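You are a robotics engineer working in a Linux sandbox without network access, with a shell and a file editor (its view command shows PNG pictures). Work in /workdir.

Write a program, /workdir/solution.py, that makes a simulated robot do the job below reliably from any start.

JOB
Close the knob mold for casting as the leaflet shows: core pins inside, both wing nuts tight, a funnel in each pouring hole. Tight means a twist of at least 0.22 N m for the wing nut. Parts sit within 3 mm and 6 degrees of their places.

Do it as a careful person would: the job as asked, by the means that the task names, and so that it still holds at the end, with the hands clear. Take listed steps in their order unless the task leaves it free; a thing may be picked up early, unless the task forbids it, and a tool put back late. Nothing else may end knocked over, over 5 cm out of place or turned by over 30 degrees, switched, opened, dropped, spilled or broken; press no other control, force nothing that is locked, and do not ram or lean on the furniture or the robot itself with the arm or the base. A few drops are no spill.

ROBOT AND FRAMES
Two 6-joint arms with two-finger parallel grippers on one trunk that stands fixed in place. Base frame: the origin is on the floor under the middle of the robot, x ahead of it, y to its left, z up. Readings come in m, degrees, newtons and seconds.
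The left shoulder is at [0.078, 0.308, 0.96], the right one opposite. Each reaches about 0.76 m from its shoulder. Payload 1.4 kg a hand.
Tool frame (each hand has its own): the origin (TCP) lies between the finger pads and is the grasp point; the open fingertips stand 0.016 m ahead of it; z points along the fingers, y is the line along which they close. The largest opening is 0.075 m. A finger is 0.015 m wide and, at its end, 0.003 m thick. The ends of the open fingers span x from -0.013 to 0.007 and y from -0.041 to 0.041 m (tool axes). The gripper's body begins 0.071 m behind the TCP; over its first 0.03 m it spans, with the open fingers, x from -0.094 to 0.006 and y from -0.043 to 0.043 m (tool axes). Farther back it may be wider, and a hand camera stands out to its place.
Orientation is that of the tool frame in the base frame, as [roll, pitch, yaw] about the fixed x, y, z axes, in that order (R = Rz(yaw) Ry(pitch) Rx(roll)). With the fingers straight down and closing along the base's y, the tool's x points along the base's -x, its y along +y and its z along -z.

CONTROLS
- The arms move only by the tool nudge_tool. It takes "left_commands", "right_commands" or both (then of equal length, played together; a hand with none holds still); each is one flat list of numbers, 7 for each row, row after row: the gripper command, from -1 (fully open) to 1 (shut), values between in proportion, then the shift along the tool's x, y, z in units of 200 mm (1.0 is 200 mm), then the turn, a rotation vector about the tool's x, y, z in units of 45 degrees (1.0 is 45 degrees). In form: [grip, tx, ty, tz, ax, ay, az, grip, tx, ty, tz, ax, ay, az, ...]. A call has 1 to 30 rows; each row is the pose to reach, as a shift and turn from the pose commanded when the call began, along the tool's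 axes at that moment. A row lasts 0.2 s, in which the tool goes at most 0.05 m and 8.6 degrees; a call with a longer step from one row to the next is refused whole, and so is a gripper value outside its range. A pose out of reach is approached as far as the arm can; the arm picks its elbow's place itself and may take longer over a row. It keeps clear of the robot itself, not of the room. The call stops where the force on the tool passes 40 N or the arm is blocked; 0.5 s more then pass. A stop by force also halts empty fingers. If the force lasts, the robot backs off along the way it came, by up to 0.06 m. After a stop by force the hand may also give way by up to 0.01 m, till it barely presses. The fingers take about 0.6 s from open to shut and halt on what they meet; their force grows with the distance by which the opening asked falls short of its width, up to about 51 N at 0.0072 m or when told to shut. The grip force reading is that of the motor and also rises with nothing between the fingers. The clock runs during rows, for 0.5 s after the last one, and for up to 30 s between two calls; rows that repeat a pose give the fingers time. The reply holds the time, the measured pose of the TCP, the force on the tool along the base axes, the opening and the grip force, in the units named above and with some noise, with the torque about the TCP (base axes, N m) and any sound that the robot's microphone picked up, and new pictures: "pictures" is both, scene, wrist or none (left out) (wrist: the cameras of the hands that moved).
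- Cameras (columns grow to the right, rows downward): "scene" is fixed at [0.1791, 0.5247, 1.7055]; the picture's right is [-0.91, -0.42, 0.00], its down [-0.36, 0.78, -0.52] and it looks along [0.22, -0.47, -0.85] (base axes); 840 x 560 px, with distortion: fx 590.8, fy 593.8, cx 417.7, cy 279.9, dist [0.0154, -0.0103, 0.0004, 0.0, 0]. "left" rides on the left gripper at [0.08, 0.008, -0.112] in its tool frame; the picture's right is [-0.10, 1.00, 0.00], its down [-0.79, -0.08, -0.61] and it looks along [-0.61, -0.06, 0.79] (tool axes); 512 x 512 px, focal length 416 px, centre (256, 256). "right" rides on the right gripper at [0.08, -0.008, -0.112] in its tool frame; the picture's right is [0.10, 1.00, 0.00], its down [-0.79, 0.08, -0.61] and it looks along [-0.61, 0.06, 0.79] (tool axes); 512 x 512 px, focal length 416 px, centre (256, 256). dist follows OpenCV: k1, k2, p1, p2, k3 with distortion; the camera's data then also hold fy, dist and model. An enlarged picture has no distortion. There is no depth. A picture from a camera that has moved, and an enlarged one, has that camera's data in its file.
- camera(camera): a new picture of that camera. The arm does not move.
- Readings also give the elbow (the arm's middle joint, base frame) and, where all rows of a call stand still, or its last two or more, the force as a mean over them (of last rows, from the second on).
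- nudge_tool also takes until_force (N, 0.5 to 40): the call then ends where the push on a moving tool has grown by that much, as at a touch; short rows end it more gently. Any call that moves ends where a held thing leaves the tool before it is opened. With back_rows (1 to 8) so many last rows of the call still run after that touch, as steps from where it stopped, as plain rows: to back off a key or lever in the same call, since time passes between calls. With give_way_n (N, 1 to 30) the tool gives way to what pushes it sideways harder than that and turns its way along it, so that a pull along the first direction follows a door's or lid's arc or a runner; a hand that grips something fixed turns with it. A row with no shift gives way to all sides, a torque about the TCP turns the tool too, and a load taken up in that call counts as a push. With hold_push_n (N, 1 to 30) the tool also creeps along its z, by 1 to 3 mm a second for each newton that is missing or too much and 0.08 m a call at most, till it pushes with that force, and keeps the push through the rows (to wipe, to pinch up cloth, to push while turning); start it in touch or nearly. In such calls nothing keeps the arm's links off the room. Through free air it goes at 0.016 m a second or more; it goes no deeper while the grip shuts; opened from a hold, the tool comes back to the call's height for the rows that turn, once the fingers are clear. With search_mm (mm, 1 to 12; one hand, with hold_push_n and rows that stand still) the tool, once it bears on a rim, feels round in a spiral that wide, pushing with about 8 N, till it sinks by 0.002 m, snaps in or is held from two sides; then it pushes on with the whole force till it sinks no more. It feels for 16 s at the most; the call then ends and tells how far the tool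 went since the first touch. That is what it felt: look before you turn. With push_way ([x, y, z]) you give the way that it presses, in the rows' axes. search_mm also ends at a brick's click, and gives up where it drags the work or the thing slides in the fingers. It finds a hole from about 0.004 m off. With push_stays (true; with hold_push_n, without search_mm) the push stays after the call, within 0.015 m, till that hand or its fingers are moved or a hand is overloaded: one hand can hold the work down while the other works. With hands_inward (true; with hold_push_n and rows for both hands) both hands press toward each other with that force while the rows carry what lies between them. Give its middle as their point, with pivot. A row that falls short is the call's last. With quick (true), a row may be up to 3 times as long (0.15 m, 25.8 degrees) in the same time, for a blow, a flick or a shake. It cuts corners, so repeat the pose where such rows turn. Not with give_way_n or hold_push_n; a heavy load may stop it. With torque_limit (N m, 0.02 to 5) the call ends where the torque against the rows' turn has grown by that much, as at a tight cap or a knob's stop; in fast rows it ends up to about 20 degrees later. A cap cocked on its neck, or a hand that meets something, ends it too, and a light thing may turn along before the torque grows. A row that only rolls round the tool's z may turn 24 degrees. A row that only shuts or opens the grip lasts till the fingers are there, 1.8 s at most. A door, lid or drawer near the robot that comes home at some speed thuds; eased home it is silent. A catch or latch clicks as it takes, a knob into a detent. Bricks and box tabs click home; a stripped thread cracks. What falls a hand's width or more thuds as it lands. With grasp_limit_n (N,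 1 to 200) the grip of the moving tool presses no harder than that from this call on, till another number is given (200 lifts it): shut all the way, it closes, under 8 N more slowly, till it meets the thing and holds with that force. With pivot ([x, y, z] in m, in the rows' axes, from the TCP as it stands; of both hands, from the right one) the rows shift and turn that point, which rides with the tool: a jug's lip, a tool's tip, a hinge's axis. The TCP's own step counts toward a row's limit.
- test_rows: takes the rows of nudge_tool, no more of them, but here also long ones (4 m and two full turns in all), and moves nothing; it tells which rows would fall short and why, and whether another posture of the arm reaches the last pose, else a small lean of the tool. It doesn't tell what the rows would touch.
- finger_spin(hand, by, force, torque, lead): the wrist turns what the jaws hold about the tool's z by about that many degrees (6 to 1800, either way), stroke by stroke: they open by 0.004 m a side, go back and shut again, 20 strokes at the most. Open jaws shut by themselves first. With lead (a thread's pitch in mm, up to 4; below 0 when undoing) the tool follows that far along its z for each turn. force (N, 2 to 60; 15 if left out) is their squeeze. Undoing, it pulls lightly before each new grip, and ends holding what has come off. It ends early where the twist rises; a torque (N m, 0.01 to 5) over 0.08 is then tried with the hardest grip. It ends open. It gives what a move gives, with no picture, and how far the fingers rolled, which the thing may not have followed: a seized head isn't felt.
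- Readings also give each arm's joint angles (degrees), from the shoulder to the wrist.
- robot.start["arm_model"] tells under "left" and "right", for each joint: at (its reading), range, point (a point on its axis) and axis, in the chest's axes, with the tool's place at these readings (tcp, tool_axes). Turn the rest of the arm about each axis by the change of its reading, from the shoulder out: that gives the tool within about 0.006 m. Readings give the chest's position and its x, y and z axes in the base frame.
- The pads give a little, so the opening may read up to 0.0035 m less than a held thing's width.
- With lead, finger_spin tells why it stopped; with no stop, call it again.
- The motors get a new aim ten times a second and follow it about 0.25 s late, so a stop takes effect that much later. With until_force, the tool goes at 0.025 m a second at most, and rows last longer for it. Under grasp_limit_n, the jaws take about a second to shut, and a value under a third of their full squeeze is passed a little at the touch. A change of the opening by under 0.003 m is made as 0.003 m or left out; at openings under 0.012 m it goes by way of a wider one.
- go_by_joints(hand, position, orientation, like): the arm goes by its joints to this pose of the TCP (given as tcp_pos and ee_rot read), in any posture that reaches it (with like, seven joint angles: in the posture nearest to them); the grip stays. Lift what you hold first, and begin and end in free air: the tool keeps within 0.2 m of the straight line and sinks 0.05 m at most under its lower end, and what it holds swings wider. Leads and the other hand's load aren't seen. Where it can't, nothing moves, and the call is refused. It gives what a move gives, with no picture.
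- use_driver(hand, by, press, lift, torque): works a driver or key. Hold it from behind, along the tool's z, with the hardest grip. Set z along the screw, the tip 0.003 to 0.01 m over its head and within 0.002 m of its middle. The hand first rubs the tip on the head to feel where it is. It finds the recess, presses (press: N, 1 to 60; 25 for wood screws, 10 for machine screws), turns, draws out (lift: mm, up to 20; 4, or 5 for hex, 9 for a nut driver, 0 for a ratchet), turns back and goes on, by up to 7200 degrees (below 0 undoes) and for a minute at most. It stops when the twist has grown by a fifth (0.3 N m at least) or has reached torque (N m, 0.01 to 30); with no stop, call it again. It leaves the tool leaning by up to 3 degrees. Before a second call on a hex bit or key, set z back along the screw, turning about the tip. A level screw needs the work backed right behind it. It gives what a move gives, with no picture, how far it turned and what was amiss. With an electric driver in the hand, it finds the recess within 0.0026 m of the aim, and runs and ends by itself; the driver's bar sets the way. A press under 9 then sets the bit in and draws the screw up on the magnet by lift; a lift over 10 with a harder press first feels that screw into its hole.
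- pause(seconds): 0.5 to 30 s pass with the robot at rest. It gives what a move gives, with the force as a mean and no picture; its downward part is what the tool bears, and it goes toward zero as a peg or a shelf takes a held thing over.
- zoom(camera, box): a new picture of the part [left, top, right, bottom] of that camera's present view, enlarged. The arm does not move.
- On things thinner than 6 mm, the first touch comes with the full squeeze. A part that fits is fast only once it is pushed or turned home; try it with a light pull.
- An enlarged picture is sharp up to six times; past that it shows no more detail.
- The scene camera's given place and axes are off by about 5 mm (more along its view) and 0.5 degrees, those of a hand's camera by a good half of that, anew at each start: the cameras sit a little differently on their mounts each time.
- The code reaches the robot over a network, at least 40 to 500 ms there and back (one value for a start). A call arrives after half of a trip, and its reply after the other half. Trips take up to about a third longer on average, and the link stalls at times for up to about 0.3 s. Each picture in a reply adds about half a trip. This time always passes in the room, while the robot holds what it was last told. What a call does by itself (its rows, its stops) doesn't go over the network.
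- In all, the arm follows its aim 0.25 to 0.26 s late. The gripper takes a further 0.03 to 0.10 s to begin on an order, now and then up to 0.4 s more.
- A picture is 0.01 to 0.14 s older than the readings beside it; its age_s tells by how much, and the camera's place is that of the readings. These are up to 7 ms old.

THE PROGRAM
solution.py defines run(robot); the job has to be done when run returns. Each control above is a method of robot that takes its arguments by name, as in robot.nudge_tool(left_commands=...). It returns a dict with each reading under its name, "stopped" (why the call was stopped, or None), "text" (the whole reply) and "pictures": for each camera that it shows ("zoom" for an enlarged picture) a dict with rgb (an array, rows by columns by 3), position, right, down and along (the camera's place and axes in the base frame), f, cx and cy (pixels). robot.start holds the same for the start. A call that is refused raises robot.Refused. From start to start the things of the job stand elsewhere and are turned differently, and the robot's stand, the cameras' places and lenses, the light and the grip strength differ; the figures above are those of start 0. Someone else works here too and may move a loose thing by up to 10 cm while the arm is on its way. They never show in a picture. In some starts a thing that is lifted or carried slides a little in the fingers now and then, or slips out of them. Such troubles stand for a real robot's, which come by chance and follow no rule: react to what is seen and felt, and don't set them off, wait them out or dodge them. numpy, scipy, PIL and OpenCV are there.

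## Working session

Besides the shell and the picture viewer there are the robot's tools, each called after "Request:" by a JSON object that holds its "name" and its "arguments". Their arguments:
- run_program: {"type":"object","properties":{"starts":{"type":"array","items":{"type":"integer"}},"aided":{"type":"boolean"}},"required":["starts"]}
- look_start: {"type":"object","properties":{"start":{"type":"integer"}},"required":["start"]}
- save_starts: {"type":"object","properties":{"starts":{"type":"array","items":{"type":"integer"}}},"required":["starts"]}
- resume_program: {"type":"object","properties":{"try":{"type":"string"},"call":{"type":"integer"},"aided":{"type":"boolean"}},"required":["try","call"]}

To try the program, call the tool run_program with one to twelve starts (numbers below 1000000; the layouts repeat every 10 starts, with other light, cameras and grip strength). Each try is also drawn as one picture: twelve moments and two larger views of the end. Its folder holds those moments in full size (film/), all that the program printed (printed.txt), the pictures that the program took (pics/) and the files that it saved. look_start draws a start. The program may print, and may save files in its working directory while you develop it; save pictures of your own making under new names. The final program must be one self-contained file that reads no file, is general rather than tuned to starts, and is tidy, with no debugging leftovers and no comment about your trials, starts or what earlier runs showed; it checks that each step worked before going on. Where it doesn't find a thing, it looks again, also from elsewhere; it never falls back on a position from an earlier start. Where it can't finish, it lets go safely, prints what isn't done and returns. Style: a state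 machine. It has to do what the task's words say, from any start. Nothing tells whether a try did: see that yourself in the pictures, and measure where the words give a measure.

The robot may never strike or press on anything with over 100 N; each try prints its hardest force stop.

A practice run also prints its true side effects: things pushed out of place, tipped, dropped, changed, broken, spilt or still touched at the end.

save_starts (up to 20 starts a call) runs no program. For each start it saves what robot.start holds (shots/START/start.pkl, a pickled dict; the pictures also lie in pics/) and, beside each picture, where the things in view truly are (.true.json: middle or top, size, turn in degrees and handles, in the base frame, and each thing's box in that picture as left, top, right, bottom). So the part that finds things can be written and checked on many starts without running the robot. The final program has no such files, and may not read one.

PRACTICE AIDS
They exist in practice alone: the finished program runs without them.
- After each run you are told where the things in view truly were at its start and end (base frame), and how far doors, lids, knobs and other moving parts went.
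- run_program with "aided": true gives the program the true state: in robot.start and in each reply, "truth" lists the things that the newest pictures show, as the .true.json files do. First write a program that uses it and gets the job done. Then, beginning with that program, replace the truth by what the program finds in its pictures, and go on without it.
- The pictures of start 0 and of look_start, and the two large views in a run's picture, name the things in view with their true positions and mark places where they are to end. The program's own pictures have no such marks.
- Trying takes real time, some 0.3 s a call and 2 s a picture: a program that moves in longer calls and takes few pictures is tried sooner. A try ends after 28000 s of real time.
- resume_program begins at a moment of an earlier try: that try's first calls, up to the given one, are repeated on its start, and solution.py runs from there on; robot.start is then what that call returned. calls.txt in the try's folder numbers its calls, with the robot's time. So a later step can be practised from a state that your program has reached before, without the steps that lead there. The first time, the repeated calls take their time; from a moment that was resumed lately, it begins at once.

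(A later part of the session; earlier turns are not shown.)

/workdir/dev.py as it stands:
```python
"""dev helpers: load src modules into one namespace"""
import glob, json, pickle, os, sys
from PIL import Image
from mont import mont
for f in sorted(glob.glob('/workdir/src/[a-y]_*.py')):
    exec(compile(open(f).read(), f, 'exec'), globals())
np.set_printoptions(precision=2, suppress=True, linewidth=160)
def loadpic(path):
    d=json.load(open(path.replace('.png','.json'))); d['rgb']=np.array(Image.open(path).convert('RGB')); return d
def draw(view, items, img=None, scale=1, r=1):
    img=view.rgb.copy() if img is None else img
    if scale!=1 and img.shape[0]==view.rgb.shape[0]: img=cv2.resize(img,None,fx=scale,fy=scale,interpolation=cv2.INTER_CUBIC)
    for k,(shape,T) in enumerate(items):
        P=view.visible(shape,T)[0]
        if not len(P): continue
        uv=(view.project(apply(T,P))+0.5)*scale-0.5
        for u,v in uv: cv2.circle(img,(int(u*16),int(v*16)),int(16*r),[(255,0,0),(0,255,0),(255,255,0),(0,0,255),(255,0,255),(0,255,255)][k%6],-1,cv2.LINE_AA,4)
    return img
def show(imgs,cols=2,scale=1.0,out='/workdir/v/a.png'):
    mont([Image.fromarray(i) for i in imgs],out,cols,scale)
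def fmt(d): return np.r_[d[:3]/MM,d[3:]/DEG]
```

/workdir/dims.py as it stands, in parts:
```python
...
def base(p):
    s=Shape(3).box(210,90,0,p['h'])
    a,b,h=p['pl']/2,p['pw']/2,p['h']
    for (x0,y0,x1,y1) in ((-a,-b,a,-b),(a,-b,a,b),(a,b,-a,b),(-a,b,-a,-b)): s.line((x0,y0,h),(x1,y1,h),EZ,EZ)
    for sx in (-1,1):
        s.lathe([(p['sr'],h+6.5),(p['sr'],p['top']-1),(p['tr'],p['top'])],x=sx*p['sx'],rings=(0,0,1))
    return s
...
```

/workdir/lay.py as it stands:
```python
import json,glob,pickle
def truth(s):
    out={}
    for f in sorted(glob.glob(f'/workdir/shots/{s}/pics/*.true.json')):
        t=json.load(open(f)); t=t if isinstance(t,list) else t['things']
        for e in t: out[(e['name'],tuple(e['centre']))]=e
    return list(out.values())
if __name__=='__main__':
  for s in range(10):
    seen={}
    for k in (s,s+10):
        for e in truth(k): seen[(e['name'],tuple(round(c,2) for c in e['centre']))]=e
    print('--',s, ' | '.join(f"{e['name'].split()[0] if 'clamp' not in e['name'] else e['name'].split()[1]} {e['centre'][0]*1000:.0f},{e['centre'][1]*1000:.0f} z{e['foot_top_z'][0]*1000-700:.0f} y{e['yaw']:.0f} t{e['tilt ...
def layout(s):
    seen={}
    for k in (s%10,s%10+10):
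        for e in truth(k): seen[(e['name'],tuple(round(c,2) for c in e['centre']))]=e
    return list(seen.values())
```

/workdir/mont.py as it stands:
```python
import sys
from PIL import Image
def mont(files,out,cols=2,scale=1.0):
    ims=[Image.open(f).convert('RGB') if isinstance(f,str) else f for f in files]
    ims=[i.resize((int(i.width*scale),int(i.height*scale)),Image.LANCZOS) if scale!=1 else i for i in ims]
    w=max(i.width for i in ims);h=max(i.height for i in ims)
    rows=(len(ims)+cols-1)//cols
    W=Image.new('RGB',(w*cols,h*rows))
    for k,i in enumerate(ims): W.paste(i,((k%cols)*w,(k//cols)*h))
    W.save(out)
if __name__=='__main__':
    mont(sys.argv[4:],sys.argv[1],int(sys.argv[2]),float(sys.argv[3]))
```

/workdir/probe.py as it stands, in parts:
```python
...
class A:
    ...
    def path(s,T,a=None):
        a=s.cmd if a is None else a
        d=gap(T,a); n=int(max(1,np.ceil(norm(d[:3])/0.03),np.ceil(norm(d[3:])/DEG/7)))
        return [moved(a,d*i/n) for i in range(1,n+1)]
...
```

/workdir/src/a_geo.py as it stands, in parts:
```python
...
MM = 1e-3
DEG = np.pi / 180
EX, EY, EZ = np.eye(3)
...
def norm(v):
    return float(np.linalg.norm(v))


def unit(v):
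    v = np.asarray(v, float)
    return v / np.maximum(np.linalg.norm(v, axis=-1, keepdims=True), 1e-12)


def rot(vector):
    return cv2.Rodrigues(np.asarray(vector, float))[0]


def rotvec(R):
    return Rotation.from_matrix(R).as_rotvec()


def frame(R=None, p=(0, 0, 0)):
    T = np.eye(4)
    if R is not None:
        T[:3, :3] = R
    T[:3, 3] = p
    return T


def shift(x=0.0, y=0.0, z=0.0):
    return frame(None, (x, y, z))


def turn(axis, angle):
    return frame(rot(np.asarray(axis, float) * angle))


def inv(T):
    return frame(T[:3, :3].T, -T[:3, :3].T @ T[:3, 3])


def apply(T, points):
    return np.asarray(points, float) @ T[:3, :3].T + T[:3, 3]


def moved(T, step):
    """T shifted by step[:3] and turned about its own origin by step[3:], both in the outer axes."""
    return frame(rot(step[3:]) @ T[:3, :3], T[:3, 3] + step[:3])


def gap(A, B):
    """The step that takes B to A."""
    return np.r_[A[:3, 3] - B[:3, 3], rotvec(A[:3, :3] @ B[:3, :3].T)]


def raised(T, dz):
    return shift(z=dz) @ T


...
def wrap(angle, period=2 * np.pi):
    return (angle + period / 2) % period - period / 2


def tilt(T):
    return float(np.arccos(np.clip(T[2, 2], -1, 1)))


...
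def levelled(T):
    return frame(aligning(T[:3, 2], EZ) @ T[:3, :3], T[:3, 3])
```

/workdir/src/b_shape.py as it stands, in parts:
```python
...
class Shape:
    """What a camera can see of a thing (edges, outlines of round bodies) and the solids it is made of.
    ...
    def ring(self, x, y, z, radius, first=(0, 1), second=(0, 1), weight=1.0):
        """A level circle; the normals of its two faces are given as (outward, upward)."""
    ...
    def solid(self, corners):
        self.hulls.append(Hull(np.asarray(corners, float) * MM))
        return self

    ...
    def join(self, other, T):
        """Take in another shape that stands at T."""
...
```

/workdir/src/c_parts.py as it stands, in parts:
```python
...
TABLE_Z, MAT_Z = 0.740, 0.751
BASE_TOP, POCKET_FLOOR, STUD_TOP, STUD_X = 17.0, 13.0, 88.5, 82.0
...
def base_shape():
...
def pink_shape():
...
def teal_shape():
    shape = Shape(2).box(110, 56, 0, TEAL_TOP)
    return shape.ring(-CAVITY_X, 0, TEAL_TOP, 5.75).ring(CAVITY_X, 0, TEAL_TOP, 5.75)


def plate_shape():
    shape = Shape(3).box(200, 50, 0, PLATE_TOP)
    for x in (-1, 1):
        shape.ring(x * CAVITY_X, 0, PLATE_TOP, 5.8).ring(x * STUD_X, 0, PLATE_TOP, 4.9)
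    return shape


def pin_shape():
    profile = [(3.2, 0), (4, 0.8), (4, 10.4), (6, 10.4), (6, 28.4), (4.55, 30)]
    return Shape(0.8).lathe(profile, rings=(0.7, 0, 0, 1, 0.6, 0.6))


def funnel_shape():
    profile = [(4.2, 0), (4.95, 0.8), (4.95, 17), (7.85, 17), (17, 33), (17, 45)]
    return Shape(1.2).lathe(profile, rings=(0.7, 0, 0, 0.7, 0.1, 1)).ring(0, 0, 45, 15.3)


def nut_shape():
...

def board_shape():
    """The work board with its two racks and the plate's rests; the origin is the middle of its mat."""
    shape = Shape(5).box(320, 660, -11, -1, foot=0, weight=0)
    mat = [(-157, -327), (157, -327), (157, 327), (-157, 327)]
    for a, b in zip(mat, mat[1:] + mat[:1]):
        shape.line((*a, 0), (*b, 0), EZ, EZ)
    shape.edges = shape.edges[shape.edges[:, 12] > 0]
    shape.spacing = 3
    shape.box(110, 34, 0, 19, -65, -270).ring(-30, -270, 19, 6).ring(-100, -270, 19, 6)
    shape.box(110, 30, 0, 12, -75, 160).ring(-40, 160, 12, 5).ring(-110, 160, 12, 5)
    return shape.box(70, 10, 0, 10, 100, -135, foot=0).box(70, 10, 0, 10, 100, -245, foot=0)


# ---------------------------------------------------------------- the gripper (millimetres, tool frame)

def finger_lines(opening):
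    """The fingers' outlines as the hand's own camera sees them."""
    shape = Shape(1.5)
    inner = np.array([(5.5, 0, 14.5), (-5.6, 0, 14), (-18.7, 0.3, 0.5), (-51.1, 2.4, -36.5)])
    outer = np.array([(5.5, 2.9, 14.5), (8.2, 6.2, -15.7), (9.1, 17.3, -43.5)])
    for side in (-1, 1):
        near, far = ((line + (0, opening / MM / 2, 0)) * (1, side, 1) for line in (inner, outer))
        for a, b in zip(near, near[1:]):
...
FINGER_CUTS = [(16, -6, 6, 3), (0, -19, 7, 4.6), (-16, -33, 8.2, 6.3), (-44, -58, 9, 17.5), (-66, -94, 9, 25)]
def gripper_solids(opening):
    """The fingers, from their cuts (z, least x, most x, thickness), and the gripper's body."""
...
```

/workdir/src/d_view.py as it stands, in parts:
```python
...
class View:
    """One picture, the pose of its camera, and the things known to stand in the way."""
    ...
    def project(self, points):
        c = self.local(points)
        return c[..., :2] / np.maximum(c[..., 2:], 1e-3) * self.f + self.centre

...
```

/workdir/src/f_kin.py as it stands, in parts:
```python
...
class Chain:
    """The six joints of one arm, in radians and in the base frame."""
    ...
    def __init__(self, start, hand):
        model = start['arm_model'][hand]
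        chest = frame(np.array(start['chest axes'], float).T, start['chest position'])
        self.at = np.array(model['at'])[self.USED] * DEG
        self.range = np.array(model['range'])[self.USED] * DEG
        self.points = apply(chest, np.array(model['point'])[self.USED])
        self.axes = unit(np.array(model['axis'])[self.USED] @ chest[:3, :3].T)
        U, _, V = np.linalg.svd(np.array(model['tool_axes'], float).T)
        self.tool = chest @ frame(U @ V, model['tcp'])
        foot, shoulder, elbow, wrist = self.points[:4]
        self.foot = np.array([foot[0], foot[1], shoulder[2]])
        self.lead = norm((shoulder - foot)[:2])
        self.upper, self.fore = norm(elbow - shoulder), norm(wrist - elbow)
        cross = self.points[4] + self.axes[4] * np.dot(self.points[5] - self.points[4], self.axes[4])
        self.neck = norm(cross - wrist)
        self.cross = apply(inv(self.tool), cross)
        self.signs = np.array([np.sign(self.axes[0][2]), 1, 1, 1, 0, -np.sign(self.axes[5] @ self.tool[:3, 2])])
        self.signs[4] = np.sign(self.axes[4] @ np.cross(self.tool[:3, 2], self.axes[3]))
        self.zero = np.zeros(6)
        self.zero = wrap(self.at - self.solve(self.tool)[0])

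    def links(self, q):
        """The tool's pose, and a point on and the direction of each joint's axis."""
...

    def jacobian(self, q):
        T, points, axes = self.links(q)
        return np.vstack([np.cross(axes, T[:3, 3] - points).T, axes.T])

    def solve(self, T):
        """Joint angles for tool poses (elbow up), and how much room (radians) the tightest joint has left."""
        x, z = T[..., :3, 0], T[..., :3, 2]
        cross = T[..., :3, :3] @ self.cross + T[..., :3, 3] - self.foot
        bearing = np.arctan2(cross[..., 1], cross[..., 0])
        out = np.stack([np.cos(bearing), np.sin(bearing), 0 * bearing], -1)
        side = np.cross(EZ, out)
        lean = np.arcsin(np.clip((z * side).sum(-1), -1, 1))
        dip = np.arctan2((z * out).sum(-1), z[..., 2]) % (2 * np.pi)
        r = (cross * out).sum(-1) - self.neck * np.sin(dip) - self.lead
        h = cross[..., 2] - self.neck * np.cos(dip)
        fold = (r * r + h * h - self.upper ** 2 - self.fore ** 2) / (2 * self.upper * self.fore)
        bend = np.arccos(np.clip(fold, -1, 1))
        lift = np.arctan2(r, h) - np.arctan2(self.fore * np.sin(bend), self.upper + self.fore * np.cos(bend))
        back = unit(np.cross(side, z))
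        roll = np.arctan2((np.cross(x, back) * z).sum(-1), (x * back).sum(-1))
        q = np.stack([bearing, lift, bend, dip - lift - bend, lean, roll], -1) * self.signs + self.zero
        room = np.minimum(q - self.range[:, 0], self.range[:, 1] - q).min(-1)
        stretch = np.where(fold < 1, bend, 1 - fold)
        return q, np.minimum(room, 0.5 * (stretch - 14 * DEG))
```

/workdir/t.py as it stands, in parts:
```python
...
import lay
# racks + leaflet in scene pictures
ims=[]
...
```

View /workdir/v/a.png

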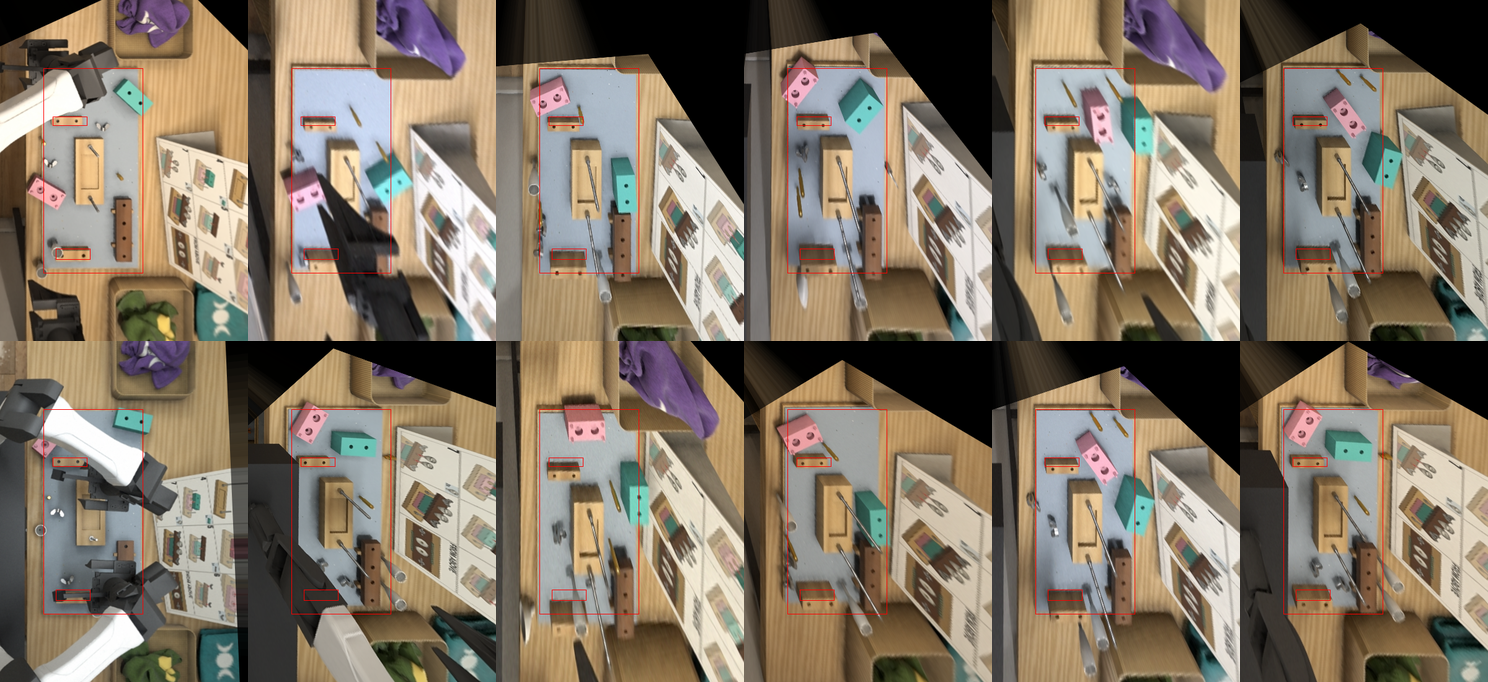

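```bash
cd /workdir && python3 - <<'E'
import re
s=open('src/f_kin.py').read()
s=s.replace("self.zero = wrap(self.at - self.solve(self.tool)[0])","self.zero = wrap(self.at - self.solve(self.tool))")
s=s.replace('''        """Joint angles for tool poses (elbow up), and how much room (radians) the tightest joint has left."""''','''        """Joint angles (elbow up) for tool poses; toward a pose out of reach the arm is all but straight."""''')
s=s.replace("bend = np.arccos(np.clip(fold, -1, 1))","bend = np.arccos(np.clip(fold, -1, np.cos(8 * DEG)))")
i=s.index("        q = np.stack([bearing")
s=s[:i]+'''        return np.stack([bearing, lift, bend, dip - lift - bend, lean, roll], -1) * self.signs + self.zero

    def room(self, q):
        """How far (radians) the tightest joint is from its limit; a straight elbow counts as a limit."""
        room = np.minimum(q - self.range[:, 0], self.range[:, 1] - q).min(-1)
        return np.minimum(room, 0.5 * (q[..., 2] - self.zero[2] - 14 * DEG))

    def jacobian(self, q):
        T, points, axes = self.links(q)
        return np.vstack([np.cross(axes, T[:3, 3] - points).T, axes.T])
'''
s=s.replace('''    def jacobian(self, q):
        T, points, axes = self.links(q)
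        return np.vstack([np.cross(axes, T[:3, 3] - points).T, axes.T])

    def solve''','''    def solve''')
open('src/f_kin.py','w').write(s)

s=open('src/c_parts.py').read()
i=s.index("def board_shape"); j=s.index("# ---------------------------------------------------------------- the gripper")
s=s[:i]+'''def board_shape():
    """The work board with its two racks and the plate's rests; the origin is the middle of its mat."""
    shape = Shape(5).solid([(x, y, z) for x in (-160, 160) for y in (-330, 330) for z in (-11, 0)])
    mat = [(-156, -325), (156, -325), (156, 325), (-156, 325)]
    for a, b in zip(mat, mat[1:] + mat[:1]):
        shape.line((*a, 0), (*b, 0), EZ, EZ)
    shape.spacing = 3
    shape.box(110, 35, 0, 18.5, -65, -270).ring(-30, -270, 18.5, 5.8).ring(-100, -270, 18.5, 5.8)
    shape.box(110, 28, 0, 10.5, -75, 160).ring(-40, 160, 10.5, 4.8).ring(-110, 160, 10.5, 4.8)
    return shape.box(70, 10, 0, 10, 100, -135, foot=0).box(70, 10, 0, 10, 100, -245, foot=0)


def leaflet_shape():
    """The leaflet on its prop; the origin is the middle of its lower edge, and it leans back along x."""
    shape = Shape(6).solid([(x, y, z) for x, z in ((0, 0), (193, 0), (134, 265)) for y in (-210, 210)])
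    sheet = [(0, -210, 0), (0, 210, 0), (134, 210, 265), (134, -210, 265)]
    for a, b in zip(sheet, sheet[1:] + sheet[:1]):
        shape.line(a, b, (-2, 0, 1), (-2, 0, 1))
    return shape


'''+s[j:]
s+='''

def gripper_points(opening):
    """Points on the skin of the fingers, the gripper, its camera and the wrist."""
    half = opening / MM / 2
    points = []
    depths, least, most, thick = np.array(FINGER_CUTS[::-1], float).T
    for z in (15, 10, 4, -3, -10, -18, -26, -34, -42, -50, -58, -66):
        a, b, t = (np.interp(z, depths, column) for column in (least, most, thick))
        points += [(x, side * (half + y), z) for x in np.linspace(a, b, int((b - a) / 8) + 2)
                   for y in (0, t) for side in (-1, 1)]
    for xs, ys, zs in (((-94, 8), (-50, 50), (-66, -102)), ((-78, -10), (-34, 34), (-102, -215)),
                       ((8, 66), (-12, 12), (-106, -145)), ((66, 98), (-22, 22), (-98, -132))):
        grid = np.stack(np.meshgrid(*(np.linspace(a, b, int(abs(b - a) / 11) + 2) for a, b in (xs, ys, zs))), -1)
        skin = np.ones(grid.shape[:3], bool)
        skin[1:-1, 1:-1, 1:] = False
        points += list(grid[skin])
    return np.array(points) * MM
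'''
open('src/c_parts.py','w').write(s)
E
cat > src/e_kinds.py <<'E'


# ---------------------------------------------------------------- how each kind of part is held and how it rests

class Kind:
    """A kind of part: its shape, the turns that leave it unchanged, its grasps and its ways of resting."""

    def __init__(self, name, shape, twins):
        self.name, self.shape = name, shape
        self.twins = np.array([turn(EZ, 2 * np.pi * i / twins) for i in range(twins)])
        self.round = twins > 2
        self.corners = shape.corners()
        self.middle = (self.corners.min(0) + self.corners.max(0)) / 2
        self.grasps, self.rests = [], []

    def held(self, closing, height, width, depths, pitches, rolls=(0,), cost=0.0, final=70):
        """Add grasps that close along an axis at a height, with the fingertips so deep past that point.

        Rolled grasps, and those pitched by more than final degrees, only serve to move the part elsewhere."""
        down = frame(np.column_stack([np.cross(closing, -EZ), closing, -EZ]), (0, 0, height * MM))
        for depth in depths:
            for pitch in pitches:
                for roll in rolls:
                    pose = down @ turn(EY, pitch * DEG) @ turn(EX, roll * DEG) @ shift(z=(depth - 14.5) * MM)
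                    self.grasps.append(Grasp(pose, width * MM, cost + 0.25 * (max(depths) - depth) + abs(roll) / 5,
                                             roll == 0 and abs(pitch) <= final))
        return self

    def grounded(self, angle):
        """The pose of the part, turned about its x axis, with its lowest point on the origin's level."""
        T = turn(EX, angle * DEG)
        middle = apply(T, self.middle)
        return shift(-middle[0], -middle[1], -apply(T, self.corners)[:, 2].min()) @ T

    def rests_at(self, angle, put=None, cost=0.0):
        """Add a way of resting, and the slants at which the part may be let go to end that way."""
        self.rests.append((self.grounded(angle), [self.grounded(a) for a in put or (angle,)], cost))
        return self


class Grasp:
    def __init__(self, pose, width, cost, final):
        self.pose, self.width, self.cost, self.final = pose, width, cost, final


PITCHES = range(-35, 56, 5)
ROLLS = (0, -12, 12, -20, 20, -28, 28)
PINK = Kind('pink mold half', pink_shape(), 2).held(EY, 18, 56, [9], PITCHES, ROLLS).rests_at(0)
TEAL = Kind('teal mold half', teal_shape(), 2).held(EY, 18, 56, [11], PITCHES, ROLLS).rests_at(0)
PLATE = Kind('clamp plate', plate_shape(), 2).held(EY, 6, 50, [8, 4], PITCHES, ROLLS).rests_at(0)
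PIN = Kind('core pin', pin_shape(), 24).held(EY, 22, 12, [7, 1], range(-120, 121, 5)).rests_at(90)
FUNNEL = Kind('funnel', funnel_shape(), 24).held(EY, 39, 34, [10], range(-120, 121, 5)).rests_at(70)
NUT = Kind('wing nut', nut_shape(), 2).held(EY, 6, 16.6, [4], range(-40, 41, 5))
NUT.held(EX, 17.5, 44, [7, 4], range(-130, 131, 5), final=-1).rests_at(90).rests_at(0, (0, 12, -12, 24, -24))
BASE = Kind('clamp base', base_shape(), 2)
BOARD = Kind('board', board_shape(), 1)
LEAFLET = Kind('leaflet', leaflet_shape(), 1)
E
cat > src/g_arm.py <<'E'


# ---------------------------------------------------------------- one arm

class Arm:
    """An arm and its camera. Poses are true ones; joint angles are as the motors read them."""

    MOUNTS = {'left': ((-28.45, -31.38, 91.8), (80.3, 7.9, -111.6)),
              'right': ((-30.56, -27.78, 81.12), (80.3, -7.9, -111.0))}
    FRICTION = np.array([0.25, 0.7, 0.55, 0.42, 0.42, 0.42]) * DEG
    DOUBT = np.r_[np.full(6, 2 * DEG), np.full(3, 6 * MM), np.full(3, 0.6 * DEG)]

    def __init__(self, robot, hand):
        self.robot, self.hand = robot, hand
        self.chain = Chain(robot.start, hand)
        self.reply = robot.start
        self.errors = np.zeros(12)      # joint offsets, shift of the foot, turn of the tool
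        self.mount = frame(rot(np.array(self.MOUNTS[hand][0]) * DEG), np.array(self.MOUNTS[hand][1]) * MM)
        self.aim = self.read()          # the joints as last commanded
        self.grip = -1.0
        self.load = None                # the thing in the fingers, and its pose in the tool's frame

    # -- readings

    def value(self, name):
        return np.array(self.reply[f'{self.hand}_{name}'], float)

    def read(self):
        R = Rotation.from_euler('xyz', self.value('ee_rot'), degrees=True).as_matrix()
        return self.chain.solve(frame(R, self.value('tcp_pos')))

    def opening(self):
        return float(self.value('opening'))

    def pose(self, q=None, errors=None):
        q, e = self.read() if q is None else q, self.errors if errors is None else errors
        return shift(*e[6:9]) @ self.chain.pose(q + e[:6]) @ frame(rot(e[9:]))

    def joints(self, T):
        e = self.errors
        return self.chain.solve(shift(*-e[6:9]) @ T @ frame(rot(-e[9:]))) - e[:6]

    def room(self, T):
        q = self.joints(T)
        return np.minimum(self.chain.room(q), self.chain.room(q + self.errors[:6]))

    def calibrate(self, sightings, landmark):
        """Fit the arm's errors to sightings (joints, pose in the camera's frame) of a known landmark."""
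        def misses(errors):
            return np.array([gap(self.pose(q, errors) @ self.mount @ seen, landmark) for q, seen in sightings]) \
                / np.repeat([1.5 * MM, 0.35 * DEG], 3)

        for round_ in range(6):
            miss = misses(self.errors)
            slope = np.stack([(misses(self.errors + 1e-5 * e) - miss) / 1e-5 for e in np.eye(12)], -1)
            weight = 1 / (1 + (miss ** 2).mean(1) / (4 if round_ > 1 else 1e4))
            A, b = (slope * np.sqrt(weight)[:, None, None]).reshape(-1, 12), (miss * np.sqrt(weight)[:, None]).ravel()
            prior = self.DOUBT ** -2.0
            self.errors = self.errors - np.linalg.solve(A.T @ A + np.diag(prior), A.T @ b + prior * self.errors)
        return np.sqrt((misses(self.errors) ** 2).mean(1))

    # -- pictures

    def picture(self, points=None, least=96):
        """A picture from the hand, enlarged to the given points; the hand itself is noted as being in the way."""
        T = self.pose()
        camera = T @ self.mount
        box = None
        if points is not None:
            whole = View(self.robot.start['pictures'][self.hand], camera)
            pixels = np.clip(whole.project(points), 0, 511)
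            side = float(np.clip(np.ptp(pixels, axis=0).max(), least, 512))
            corner = np.clip((pixels.min(0) + pixels.max(0) - side) / 2, 0, 512 - side)
            box = [int(v) for v in (*corner, *(corner + side))] if side < 440 else None
        if box:
            view = View(self.robot.zoom(camera=self.hand, box=box)['pictures']['zoom'], camera)
        else:
            view = View(self.robot.camera(camera=self.hand)['pictures'][self.hand], camera)
        view.screens.append((self, gripper_solids(self.opening()), T, 1.0 * MM))
        return view

    # -- motion

    def play(self, path, **options):
        """Run through joint angles, one to a row. Returns why the run was stopped, if it was."""
        for first in range(0, len(path), 30):
            back, rows = inv(self.chain.pose(self.aim)), []
            for q in path[first:first + 30]:
                step = back @ self.chain.pose(q)
                rows += [self.grip, *(step[:3, 3] / 0.2), *(rotvec(step[:3, :3]) / (45 * DEG))]
            self.reply = self.robot.nudge_tool(**{f'{self.hand}_commands': [float(v) for v in rows]}, **options)
            if self.reply['stopped']:
                self.aim = self.read()
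                return self.reply['stopped']
            self.aim = q
        return None

    def line(self, a, b, step=25 * MM):
        """Joint angles along the straight line between two poses, without the first."""
        way = gap(b, a)
        count = int(max(1, np.ceil(norm(way[:3]) / step), np.ceil(norm(way[3:]) / (5 * DEG))))
        return list(self.joints(np.array([moved(a, way * (i + 1) / count) for i in range(count)])))

    def led(self, path):
        """A path with each joint aimed ahead by what its friction holds it back."""
        last, lead, aims = self.read(), np.zeros(6), []
        for q in path:
            lead = np.clip(lead + 3 * (q - last), -self.FRICTION, self.FRICTION)
            aims.append(q + lead)
            last = q
        return aims

    def shaken(self, path, start=1.9, end=0.0):
        """A path with a fading shiver on it, which frees the joints from their friction."""
        sizes = np.linspace(start, end, len(path))
        pattern = self.FRICTION * (1, 1, -1, 1, -1, 1)
        return [q + (-1) ** i * size * pattern for i, (q, size) in enumerate(zip(path, sizes))]

    def spaced(self, path):
        """A path with rows put in wherever a step is too long for one."""
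        rows, last = [], self.aim
        for q in path:
            way = gap(self.chain.pose(q), self.chain.pose(last))
            count = int(max(1, np.ceil(norm(way[:3]) / 0.04), np.ceil(norm(way[3:]) / (7 * DEG))))
            rows += [last + (q - last) * (i + 1) / count for i in range(count)]
            last = q
        return rows

    def glide(self, T, step=25 * MM, **options):
        return self.play(self.spaced(self.led(self.line(self.pose(), T, step))), **options)

    def settle(self, T, within=0.8 * MM, tries=2):
        """Bring the tool to a nearby pose as closely as the joints allow."""
        q = self.joints(T)
        for _ in range(tries):
            if self.play(self.spaced(self.shaken([q] * 10))):
                return False
            if norm(gap(self.pose(), T)[:3]) < within:
                return True
            self.aim = self.aim + 0.7 * (self.read() - q)
        return False

    def set_opening(self, opening, **options):
        self.grip = float(np.clip(1 - 2 * opening / 0.075, -1, 1))
        return self.play([self.aim] * 2, **options)
E
cat > src/h_room.py <<'E'


# ---------------------------------------------------------------- what stands on the table

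class Thing:
    def __init__(self, kind, pose):
        self.kind, self.pose = kind, pose
        self.seat = None        # its pose on the base, once it is put in

    def middle(self):
        return apply(self.pose, self.kind.middle)

    def corners(self):
        return apply(self.pose, self.kind.corners)


class Relief:
    """How high things stand over each spot of the table."""

    CELL, ORIGIN, SIZE = 2 * MM, np.array([-0.1, -0.9]), (560, 920)

    def __init__(self, things, board):
        self.board = board
        self.height = np.full(self.SIZE, TABLE_Z, np.float32)
        self.spots = np.stack(np.mgrid[:self.SIZE[0], :self.SIZE[1]], -1) * self.CELL + self.ORIGIN
        across = np.abs((self.spots - board[:2, 3]) @ board[:2, 1])
        self.height[across > 0.365] = TABLE_Z + 0.1         # whatever stands beside the board
        self.height[self.spots[..., 0] < 0.15] = 0.9        # the robot's own stand
        for thing in things:
            for hull in thing.kind.shape.hulls:
                self._raise(hull, thing.pose)
        self.grown = [cv2.dilate(self.height, cv2.getStructuringElement(cv2.MORPH_ELLIPSE, (size, size)))
                      for size in (3, 7, 15)]

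    def _cells(self, points):
        cells = np.rint((points[..., :2] - self.ORIGIN) / self.CELL).astype(np.int32)
        return np.clip(cells[..., 0], 0, self.SIZE[0] - 1), np.clip(cells[..., 1], 0, self.SIZE[1] - 1)

    def _raise(self, hull, T):
        i, j = self._cells(apply(T, hull.corners))
        window = np.s_[i.min():i.max() + 1, j.min():j.max() + 1]
        normals = hull.planes[:, :3] @ T[:3, :3].T
        up = np.where(np.abs(normals[:, 2]) < 1e-6, 1e-6, normals[:, 2])
        bound = (normals @ T[:3, 3] - hull.planes[:, 3] + 0.3 * MM - self.spots[window] @ normals[:, :2].T) / up
        top, bottom = bound[..., up > 0].min(-1), bound[..., up < 0].max(-1)
        self.height[window] = np.where(top >= bottom, np.maximum(self.height[window], top), self.height[window])

    def at(self, points, level=0):
        return self.grown[level][self._cells(np.asarray(points))]

    def gaps(self, poses, points, margins=0.0):
        """For each pose, the least height of its points over the relief, grown by 2, 6 and 14 mm."""
        gaps = np.zeros((len(poses), 3))
        points = np.c_[points, np.ones(len(points))].astype(np.float32)
        for first in range(0, len(poses), 200):
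            world = points @ np.asarray(poses[first:first + 200], np.float32)[:, :3].transpose(0, 2, 1)
            cells = self._cells(world)
            for level, grown in enumerate(self.grown):
                gaps[first:first + 200, level] = (world[..., 2] - margins - grown[cells]).min(1)
        return gaps

    def crowding(self, poses, opening):
        """A cost for each pose of the hand, infinite where it would touch something."""
        points = gripper_points(opening)
        far = np.linalg.norm(points - (0, 0, 0.015), axis=1) - opening / 2
        gaps = self.gaps(poses, points, 0.04 * np.maximum(far, 0))
        return np.where(gaps[:, 0] < 0, np.inf, 3.0 * (gaps[:, 1] < 0) + 0.7 * (gaps[:, 2] < 0))
E
cat > src/i_plan.py <<'E'


# ---------------------------------------------------------------- choosing arm, grasp and way

FINGER_ROOM = 7 * MM        # between an open finger and the part, on each side
HOVER = 45 * MM


def wide(width):
    return min(width + 2 * FINGER_ROOM, 0.075)


def strain(arm, poses):
    """A cost for working at each pose of the tool, infinite where the arm can't."""
    room = np.minimum(arm.room(poses), arm.room(raised(poses, 25 * MM)) + 2 * DEG) / DEG
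    lean = np.arccos(np.clip(-poses[..., 2, 2], -1, 1)) / DEG
    return np.where((room < 3) | (lean > 66), np.inf, np.maximum(14 - room, 0) ** 2 / 40 + (lean / 35) ** 2)


class Station:
    """A place where a part is taken up or let go: for each arm and grasp, the best pose of the tool and its cost."""

    def __init__(self, arms, relief, grasps, poses, costs=0.0, slant=30, slack=0.0, judge=None):
        tools = np.asarray(poses)[:, None] @ np.array([grasp.pose for grasp in grasps])
        level = np.abs(tools[..., 2, 1]) < np.sin(slant * DEG)
        table = np.array([np.where(level, strain(arm, tools), np.inf) for arm in arms]) + np.reshape(costs, (-1, 1))
        widths = np.array([grasp.width for grasp in grasps])
        for width in set(widths):
            asked = np.isfinite(table).any(0) & (widths == width)
            table[:, asked] += relief.crowding(raised(tools[asked], slack), wide(width))
        if judge:
            for costs, arm in zip(table, arms):
                asked = np.isfinite(costs)
                costs[asked] += judge(arm, tools[asked], np.asarray(poses)[np.nonzero(asked)[0]])
        self.costs, best = table.min(1), table.argmin(1)
        self.tools, self.parts = tools[best, np.arange(len(grasps))], np.asarray(poses)[best]


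class Leg:
    """One carry: an arm takes the part with the tool at one pose and lets it go with the tool at another."""

    def __init__(self, arm, grasp, take, put, part, final):
        self.arm, self.grasp, self.take, self.put, self.part, self.final = arm, grasp, take, put, part, final


def flattest(kind, T):
    """The pose of a round part, rolled so that its y axis is level."""
    if not kind.round or tilt(T) < 15 * DEG:
        return T
    side = unit(np.cross(EZ, T[:3, 2]))
    return frame(np.column_stack([np.cross(side, T[:3, 2]), side, T[:3, 2]]), T[:3, 3])


def equals(kind, T):
    """All the poses that a part at T could be said to have."""
    T = flattest(kind, T)
    return T @ (kind.twins[::12] if kind.round and tilt(T) > 15 * DEG else kind.twins)


def free_spots(relief, kind, arms):
    """Places on the mat with room for the part: (pose of the spot, its cost), a few turns at each of a few places."""
    x, y, yaw = (a.ravel() for a in np.meshgrid(np.arange(-0.14, 0.14, 0.015), np.arange(-0.3, 0.31, 0.015),
                                                np.arange(12) * np.pi / 6))
    half = np.ptp(apply(kind.rests[0][0], kind.corners), axis=0)[:2] / 2
    footprint = np.array([(u, v, 0) for u in np.linspace(-1, 1, 13) * half[0] for v in np.linspace(-1, 1, 5) * half[1]])
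    spots = np.tile(np.eye(4), (len(x), 1, 1))
    spots[:, :3, :3], spots[:, 0, 3], spots[:, 1, 3] = Rotation.from_euler('z', yaw).as_matrix(), x, y
    on_mat = (np.abs(footprint @ spots[:, :2, :3].transpose(0, 2, 1) + spots[:, None, :2, 3]) < (0.15, 0.32)).all((1, 2))
    spots, yaw = relief.board @ spots[on_mat], yaw[on_mat]
    gaps = relief.gaps(spots, footprint)
    clutter = cv2.GaussianBlur(np.clip(relief.height - MAT_Z, 0, 0.05), (0, 0), 18)[relief._cells(spots[:, :3, 3])]
    chosen = []
    for arm in arms:
        reach = np.linalg.norm(spots[:, :2, 3] - arm.chain.foot[:2], axis=1)
        cost = np.where(gaps[:, 1] < -MM, np.inf, 300 * clutter + (gaps[:, 2] < -MM) + ((reach - 0.39) / 0.08) ** 2)
        for angle in set(yaw):
            left = np.where(yaw == angle, cost, np.inf)
            for _ in range(2):
                best = left.argmin()
                if np.isfinite(left[best]):
                    chosen.append((spots[best], min(0.3 * left[best], 3.0)))
                left[np.linalg.norm(spots[:, :2, 3] - spots[best, :2, 3], axis=1) < 0.09] = np.inf
    return chosen


def plan_carry(arms, relief, kind, grasps, source, goal, goal_costs=None):
    """The first leg of the cheapest way from one station to another, by way of the mat where need be."""
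    extra = np.array([grasp.cost for grasp in grasps])
    ending = goal.costs + np.where([grasp.final for grasp in grasps], 0, np.inf)
    options = [(ending, goal, True)]
    if (source.costs + extra + ending).min() > 9:
        stops = []
        for spot, spot_cost in free_spots(relief, kind, arms):
            for rest, puts, _ in kind.rests:
                take = Station(arms, relief, grasps, equals(kind, spot @ rest))
                poses = [T for put in puts for T in equals(kind, spot @ put)]
                put = take if len(puts) == 1 else Station(arms, relief, grasps, poses, [2 * tilt(T) for T in poses])
                stops.append((take, put, spot_cost + 6))
        onward = ending
        for _ in range(3):
            options[1:] = [(put.costs + cost + (take.costs + extra + onward).min(), put, False)
                           for take, put, cost in stops]
            onward = np.min([costs for costs, _, _ in options], axis=0)
    costs, station, final = min(options, key=lambda option: (source.costs + extra + option[0]).min())
    total = source.costs + extra + costs
    best = np.unravel_index(total.argmin(), total.shape)
    if not np.isfinite(total[best]):
        return None
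    leg = Leg(arms[best[0]], grasps[best[1]], source.tools[best], station.tools[best], station.parts[best], final)
    leg.cost = float(total[best])
    return leg
E
cat > tplan.py <<'E'
from dev import *
import lay,sys
class R: pass
KN={'pink mold half':PINK,'teal mold half':TEAL,'clamp plate':PLATE,'core pin':PIN,'small funnel':FUNNEL,'wing nut':NUT,'clamp base':BASE}
def thing_of(e):
    k=KN[e['name']]; T=turn(EZ,e['yaw']*DEG)@turn(EX,e['tilt']*DEG); T[:3,3]=np.array(e['centre'])-T[:3,:3]@k.middle; return Thing(k,T)
def things_of(L):
    th=[thing_of(e) for e in L if e['name'] in KN]
    b=[e for e in L if 'board' in e['name']][0]['centre']; board=Thing(BOARD,shift(b[0],b[1],MAT_Z))
    return th+[board,Thing(LEAFLET,shift(b[0]+0.21,b[1],TABLE_Z))],board
def seats(k):
    z=POCKET_FLOOR
    S={PINK:[(0,z)],PIN:[(-24,z+6.6),(24,z+6.6)],TEAL:[(0,z+24)],PLATE:[(0,z+51.7)],NUT:[(-82,88),(82,88)],FUNNEL:[(-24,z+44.7),(24,z+44.7)]}[k]
    return [shift(x*MM,0,z*MM) for x,z in S]
if __name__=='__main__':
  for s in [int(a) for a in sys.argv[1:]] or range(10):
    r=R(); r.start=pickle.load(open(f'shots/{s}/start.pkl','rb')); arms=[Arm(r,h) for h in ('left','right')]
    th,board=things_of(lay.layout(s)); base=[t for t in th if t.kind is BASE][0]; print('==',s)
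    for k in (PINK,PIN,TEAL,PLATE,NUT,FUNNEL):
        free=seats(k)
        for t in [t for t in th if t.kind is k]:
            out=''
            for n in range(4):
                t0=time.time(); rel=Relief([o for o in th if o is not t],board.pose)
                tw=PIN.twins if k is NUT else k.twins
                goal=Station(arms,rel,k.grasps,[base.pose@S@W for S in free for W in tw],slack=4*MM)
                src=Station(arms,rel,k.grasps,equals(k,t.pose))
                leg=plan_carry(arms,rel,k,k.grasps,src,goal)
                if leg is None: out+=' FAIL src %.1f goal %.1f'%(src.costs.min(),goal.costs.min()); break
                ln=lambda T:'%.0f/%.0f r%.0f'%(np.arcsin(-T[2,0])/DEG,np.arcsin(T[2,1])/DEG,leg.arm.room(T)/DEG)
                out+=f" {leg.arm.hand[0]} c{leg.cost:.0f} [{ln(leg.take)} > {ln(leg.put)}]"+('' if leg.final else ' @%.0f,%.0f t%.0f %.1fs'%(*(leg.part[:2,3]-board.pose[:2,3])/MM,tilt(leg.part)/DEG,time.time()-t0))
                t.pose=leg.part
                if leg.final:
                    i=np.argmin([norm((base.pose@S)[:3,3]-t.pose[:3,3]) for S in free]); free.pop(i)
                    if k is NUT: t.pose=raised(t.pose,-13*MM)
                    break
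                if k is NUT and tilt(t.pose)<0.6: t.pose=levelled(t.pose); t.pose[2,3]=MAT_Z
            print('  ',k.name[:6],out)
E
time python3 tplan.py 0 1 2 4 8
```

```text
== 0
   pink m  l c1 [25/0 r34 > 25/0 r12]
   core p  l c2 [-0/0 r18 > -0/0 r8]
   core p  l c4 [40/0 r11 > 40/0 r24]
   teal m  FAIL src inf goal 0.2
   clamp   FAIL src 1.8 goal 0.2
   wing n  l c9 [35/0 r39 > -31/0 r30] @-80,250 t24 6.6s l c0 [-5/0 r24 > -5/0 r13]
   wing n  l c12 [35/0 r8 > -31/0 r25] @-129,-47 t24 7.3s r c2 [-5/0 r26 > -5/0 r5]
   funnel  r c1 [30/0 r24 > 30/0 r17]
   funnel  r c3 [40/0 r30 > 40/0 r14]
== 1
   pink m  l c1 [25/0 r29 > 25/0 r12]
   core p  l c4 [35/0 r15 > 35/0 r32]
   core p  l c3 [25/0 r18 > 25/0 r16]
   teal m  FAIL src inf goal 0.2
   clamp   FAIL src 1.8 goal 0.2
   wing n  r c10 [30/0 r37 > -36/0 r17] @-127,-71 t24 7.2s l c0 [-5/0 r19 > -5/0 r13]
   wing n  r c11 [35/0 r32 > -31/0 r16] @-125,-160 t24 7.6s r c2 [-5/-0 r26 > -5/0 r5]
   funnel  r c2 [35/0 r16 > 35/0 r15]
   funnel  r c2 [30/0 r20 > 30/0 r10]
== 2
   pink m  l c0 [15/0 r45 > 15/0 r12]
   core p  l c1 [-0/0 r20 > -0/0 r13]
   core p  l c1 [-0/0 r15 > -0/0 r8]
   teal m  FAIL src inf goal 0.1
   clamp   FAIL src 4.5 goal 0.1
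   wing n  l c9 [35/0 r37 > -31/0 r36] @-95,250 t24 6.3s l c0 [-0/0 r31 > -0/0 r17]
   wing n  FAIL src 0.0 goal 0.5
   funnel  l c0 [-5/0 r19 > -5/0 r12]
   funnel  r c3 [40/0 r21 > 40/0 r14]
== 4
   pink m  l c0 [10/0 r25 > 10/0 r15]
   core p  l c1 [-0/0 r16 > -0/0 r15]
   core p  l c1 [-0/0 r15 > -0/0 r13]
   teal m  FAIL src inf goal 0.1
   clamp   r c4 [35/0 r5 > 35/0 r20]
   wing n  r c15 [-0/0 r19 > -0/0 r30] @-74,-190 t90 6.3s l c9 [35/0 r26 > -31/0 r31] @-35,250 t24 6.5s l c0 [-0/0 r29 > -0/0 r17]
   wing n  FAIL src inf goal 0.0
   funnel  r c0 [-10/0 r38 > -10/0 r12]
   funnel  l c0 [-0/0 r17 > -0/0 r14]
== 8
   pink m  l c1 [20/0 r35 > 20/0 r46]
   core p  l c15 [20/0 r20 > 20/0 r25] @85,135 t90 1.4s l c6 [40/0 r13 > -50/0 r39]
   core p  l c1 [-0/0 r25 > -0/0 r43]
   teal m  l c0 [-0/0 r31 > -0/0 r41]
   clamp   l c2 [20/0 r14 > 20/0 r44]
   wing n  r c10 [-20/0 r25 > 46/-0 r44] @-123,-154 t24 7.8s l c0 [0/0 r42 > -0/0 r39]
   wing n  FAIL src inf goal 0.0
   funnel  l c1 [25/0 r11 > 25/0 r40]
   funnel  r c1 [30/0 r22 > 30/0 r16]
real	1m40.353s
user	1m33.379s
sys	0m4.013s
```

```bash
cd /workdir && cat > t.py <<'E'
from tplan import *
for s,k,idx in ((0,TEAL,0),(1,TEAL,0),(2,TEAL,0),(4,TEAL,0),(6,TEAL,0),(9,TEAL,0),(0,PLATE,0),(4,NUT,1),(8,NUT,1)):
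    r=R(); r.start=pickle.load(open(f'shots/{s}/start.pkl','rb')); arms=[Arm(r,h) for h in ('left','right')]
    th,board=things_of(lay.layout(s)); t=[t for t in th if t.kind is k][idx]
    rel=Relief([o for o in th if o is not t],board.pose); print('==',s,k.name,t.pose[:3,3])
    for a in arms:
      for roll in ((0,12,20,28,36,45) if k is not NUT else (0,)):
        out=[]
        for p in range(-35,66,5):
          for sg in (1,-1):
            for P in equals(k,t.pose):
                if k is NUT: G=Kind('',k.shape,2).held(EX,17.5,44,[4],[p+90*sg]).grasps[0]
                else: G=Kind('',PLATE.shape,2).held(EY,18 if k is TEAL else 6,56,[11 if k is TEAL else 6],[p],[roll*sg]).grasps[0]
                T=P@G.pose; rm=a.room(T)/DEG
                if rm>3 and T[2,2]<0:
                    pts=gripper_points(wide(G.width)); W=apply(T,pts); g=W[:,2]-rel.at(W); i=g.argmin()
                    out.append((g[i]/MM,p,rm,pts[i]/MM))
        out.sort(key=lambda o:(-min(o[0],1),-o[2]))
        if out: print('  ',a.hand[0],roll,len(out),' | '.join('gap%.0f p%d r%.0f %s'%(o[0],o[1],o[2],o[3].round()) for o in out[:2]))
E
python3 t.py
```

```text
== 0 teal mold half [0.67 0.27 0.75]
   l 12 2 gap-1 p-35 r15 [  6. -38.  15.] | gap-2 p-30 r10 [  6. -38.  15.]
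   l 20 4 gap-5 p-35 r20 [  6. -38.  15.] | gap-6 p-30 r16 [  6. -38.  15.]
   l 28 5 gap-9 p-35 r23 [  6. -38.  15.] | gap-9 p-30 r20 [  6. -38.  15.]
   l 36 5 gap-12 p-35 r25 [  6. -38.  15.] | gap-13 p-30 r22 [  6. -38.  15.]
   l 45 6 gap-14 p-35 r26 [  6. -38.  15.] | gap-16 p-30 r24 [  6. -38.  15.]
== 1 teal mold half [0.67 0.04 0.75]
   l 28 2 gap-9 p-35 r10 [ 6. 38. 15.] | gap-9 p-30 r6 [ 6. 38. 15.]
   l 36 4 gap-12 p-35 r16 [ 6. 38. 15.] | gap-13 p-30 r14 [ 6. 38. 15.]
   l 45 11 gap-14 p-35 r20 [ 6. 38. 15.] | gap-16 p-30 r18 [ 6. 38. 15.]
== 2 teal mold half [0.64 0.08 0.75]
   l 12 3 gap-2 p30 r5 [-7. 38. 15.] | gap-2 p25 r4 [-7. 38. 15.]
   l 20 7 gap-5 p-35 r13 [  6. -38.  15.] | gap-6 p-30 r10 [  6. -38.  15.]
   l 28 12 gap-9 p-35 r20 [  6. -38.  15.] | gap-9 p-30 r18 [  6. -38.  15.]
   l 36 18 gap-12 p-35 r25 [  6. -38.  15.] | gap-13 p-30 r23 [  6. -38.  15.]
   l 45 22 gap-14 p-35 r16 [ 6. 38. 15.] | gap-16 p-30 r18 [ 6. 38. 15.]
   r 45 5 gap-14 p-35 r11 [ 6. 38. 15.] | gap-16 p-30 r8 [ 6. 38. 15.]
== 4 teal mold half [0.63 0.21 0.75]
   l 12 20 gap-1 p0 r6 [-7. 38. 15.] | gap-1 p-35 r10 [  6. -38.  15.]
   l 20 31 gap-5 p-35 r20 [  6. -38.  15.] | gap-5 p-35 r7 [ 6. 38. 15.]
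   l 28 34 gap-9 p-35 r27 [  6. -38.  15.] | gap-9 p-35 r19 [ 6. 38. 15.]
   l 36 37 gap-12 p-35 r32 [  6. -38.  15.] | gap-12 p-35 r26 [ 6. 38. 15.]
   l 45 33 gap-14 p-35 r36 [  6. -38.  15.] | gap-14 p-35 r33 [ 6. 38. 15.]
== 6 teal mold half [0.57 0.24 0.75]
   l 0 44 gap5 p-35 r13 [ 6. 35. 15.] | gap5 p-35 r13 [ 6. 35. 15.]
   l 12 35 gap-1 p0 r22 [ -7. -38.  15.] | gap-1 p0 r20 [-7. 38. 15.]
   l 20 39 gap-5 p-35 r33 [ 6. 38. 15.] | gap-5 p-35 r19 [  6. -38.  15.]
   l 28 39 gap-9 p-35 r38 [ 6. 38. 15.] | gap-9 p-35 r26 [  6. -38.  15.]
   l 36 37 gap-12 p-35 r42 [ 6. 38. 15.] | gap-12 p-35 r32 [  6. -38.  15.]
   l 45 34 gap-14 p-35 r46 [ 6. 38. 15.] | gap-14 p-35 r40 [  6. -38.  15.]
== 9 teal mold half [0.57 0.15 0.75]
   l 0 40 gap4 p30 r12 [-7. 35. 15.] | gap4 p30 r12 [-7. 35. 15.]
   l 12 32 gap-1 p40 r17 [-7. 38. 15.] | gap-1 p0 r16 [-7. 38. 15.]
   l 20 34 gap-5 p-35 r32 [  6. -38.  15.] | gap-5 p-35 r13 [ 6. 38. 15.]
   l 28 35 gap-9 p-35 r37 [  6. -38.  15.] | gap-9 p35 r7 [-7. 38. 15.]
   l 36 35 gap-12 p-35 r41 [  6. -38.  15.] | gap-13 p-30 r40 [  6. -38.  15.]
   l 45 34 gap-19 p-10 r40 [ -6. -48. -34.] | gap-19 p20 r7 [  1.  48. -34.]
   r 36 1 gap-18 p-35 r5 [  8.  45. -26.]
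   r 45 2 gap-23 p-30 r5 [  9.  48. -34.] | gap-24 p-35 r10 [  9.  48. -34.]
== 0 clamp plate [ 0.64 -0.15  0.76]
   r 12 14 gap1 p-35 r7 [ 6. 38. 15.] | gap0 p10 r3 [ -7. -38.  15.]
   r 20 24 gap-3 p0 r14 [ -7. -38.  15.] | gap-3 p0 r4 [-7. 38. 15.]
   r 28 28 gap-7 p-35 r25 [ 6. 38. 15.] | gap-7 p-35 r12 [  6. -38.  15.]
   r 36 31 gap-10 p-35 r30 [ 6. 38. 15.] | gap-10 p-35 r22 [  6. -38.  15.]
   r 45 33 gap-14 p-35 r35 [ 6. 38. 15.] | gap-15 p-30 r34 [ 6. 38. 15.]
== 4 wing nut [0.58 0.01 0.76]
   r 0 3 gap1 p-25 r4 [  6. -29.  15.] | gap1 p-30 r12 [  6. -29.  15.]
== 8 wing nut [ 0.42 -0.04  0.76]
   l 0 7 gap-7 p-5 r7 [ 6. 32. 15.] | gap-8 p-10 r12 [ 6. 29. 15.]
   r 0 11 gap-7 p-10 r29 [ -0. -32.  15.] | gap-7 p-5 r26 [ -0. -32.  15.]
```

```bash
cd /workdir && cat > t.py <<'E'
from tplan import *
r=R(); r.start=pickle.load(open(f'shots/0/start.pkl','rb')); a=Arm(r,'left')
th,board=things_of(lay.layout(0)); t=[t for t in th if t.kind is TEAL][0]
print(t.pose, a.chain.zero/DEG, a.chain.signs, a.chain.cross, a.chain.neck)
for p in (-35,30,45,55,65):
  for P in equals(TEAL,t.pose):
    G=Kind('',PLATE.shape,2).held(EY,18,56,[11],[p]).grasps[0]; T=P@G.pose
    print(p,T[:3,0],T[:3,2],a.joints(T)/DEG,round(a.room(T)/DEG))
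E
python3 t.py
```

```text
[[-0.73 -0.68  0.    0.67]
 [ 0.68 -0.73  0.    0.27]
 [ 0.    0.    1.    0.75]
 [ 0.    0.    0.    1.  ]] [  0.02  -0.01  13.76 -13.75  90.    -0.  ] [-1.  1.  1.  1.  1.  1.] [-0.04 -0.   -0.17] 0.07400096955006591
-35 [ 0.6  -0.56 -0.57] [-0.42  0.39 -0.82] [  6.04  82.83  21.76 104.64 110.18 148.34] -30
-35 [-0.6   0.56 -0.57] [ 0.42 -0.39 -0.82] [ -1.5   76.77  31.68  45.02  66.29 -38.85] 2
30 [ 0.63 -0.59  0.5 ] [ 0.37 -0.34 -0.87] [ -6.29  66.57  60.93  31.88  67.72 134.8 ] -17
30 [-0.63  0.59  0.5 ] [-0.37  0.34 -0.87] [  9.07  86.01  21.76  97.82 106.22 -30.25] -10
45 [ 0.52 -0.48  0.71] [ 0.52 -0.48 -0.71] [ -8.73  65.14  75.1    8.    56.27 138.11] -20
45 [-0.52  0.48  0.71] [-0.52  0.48 -0.71] [ 10.3   89.52  21.76 108.81 112.47 -24.43] -21
55 [ 0.42 -0.39  0.82] [ 0.6  -0.56 -0.57] [ -9.93  67.32  80.45  -8.47  49.18 142.78] -25
55 [-0.42  0.39  0.82] [-0.6   0.56 -0.57] [ 10.85  92.14  21.76 116.51 115.85 -19.84] -29
65 [ 0.31 -0.29  0.91] [ 0.66 -0.62 -0.42] [-10.69  71.85  82.71 -26.32  43.07 150.08] -32
65 [-0.31  0.29  0.91] [-0.66  0.62 -0.42] [ 11.19  94.95  21.76 124.53 118.56 -14.7 ] -37
```

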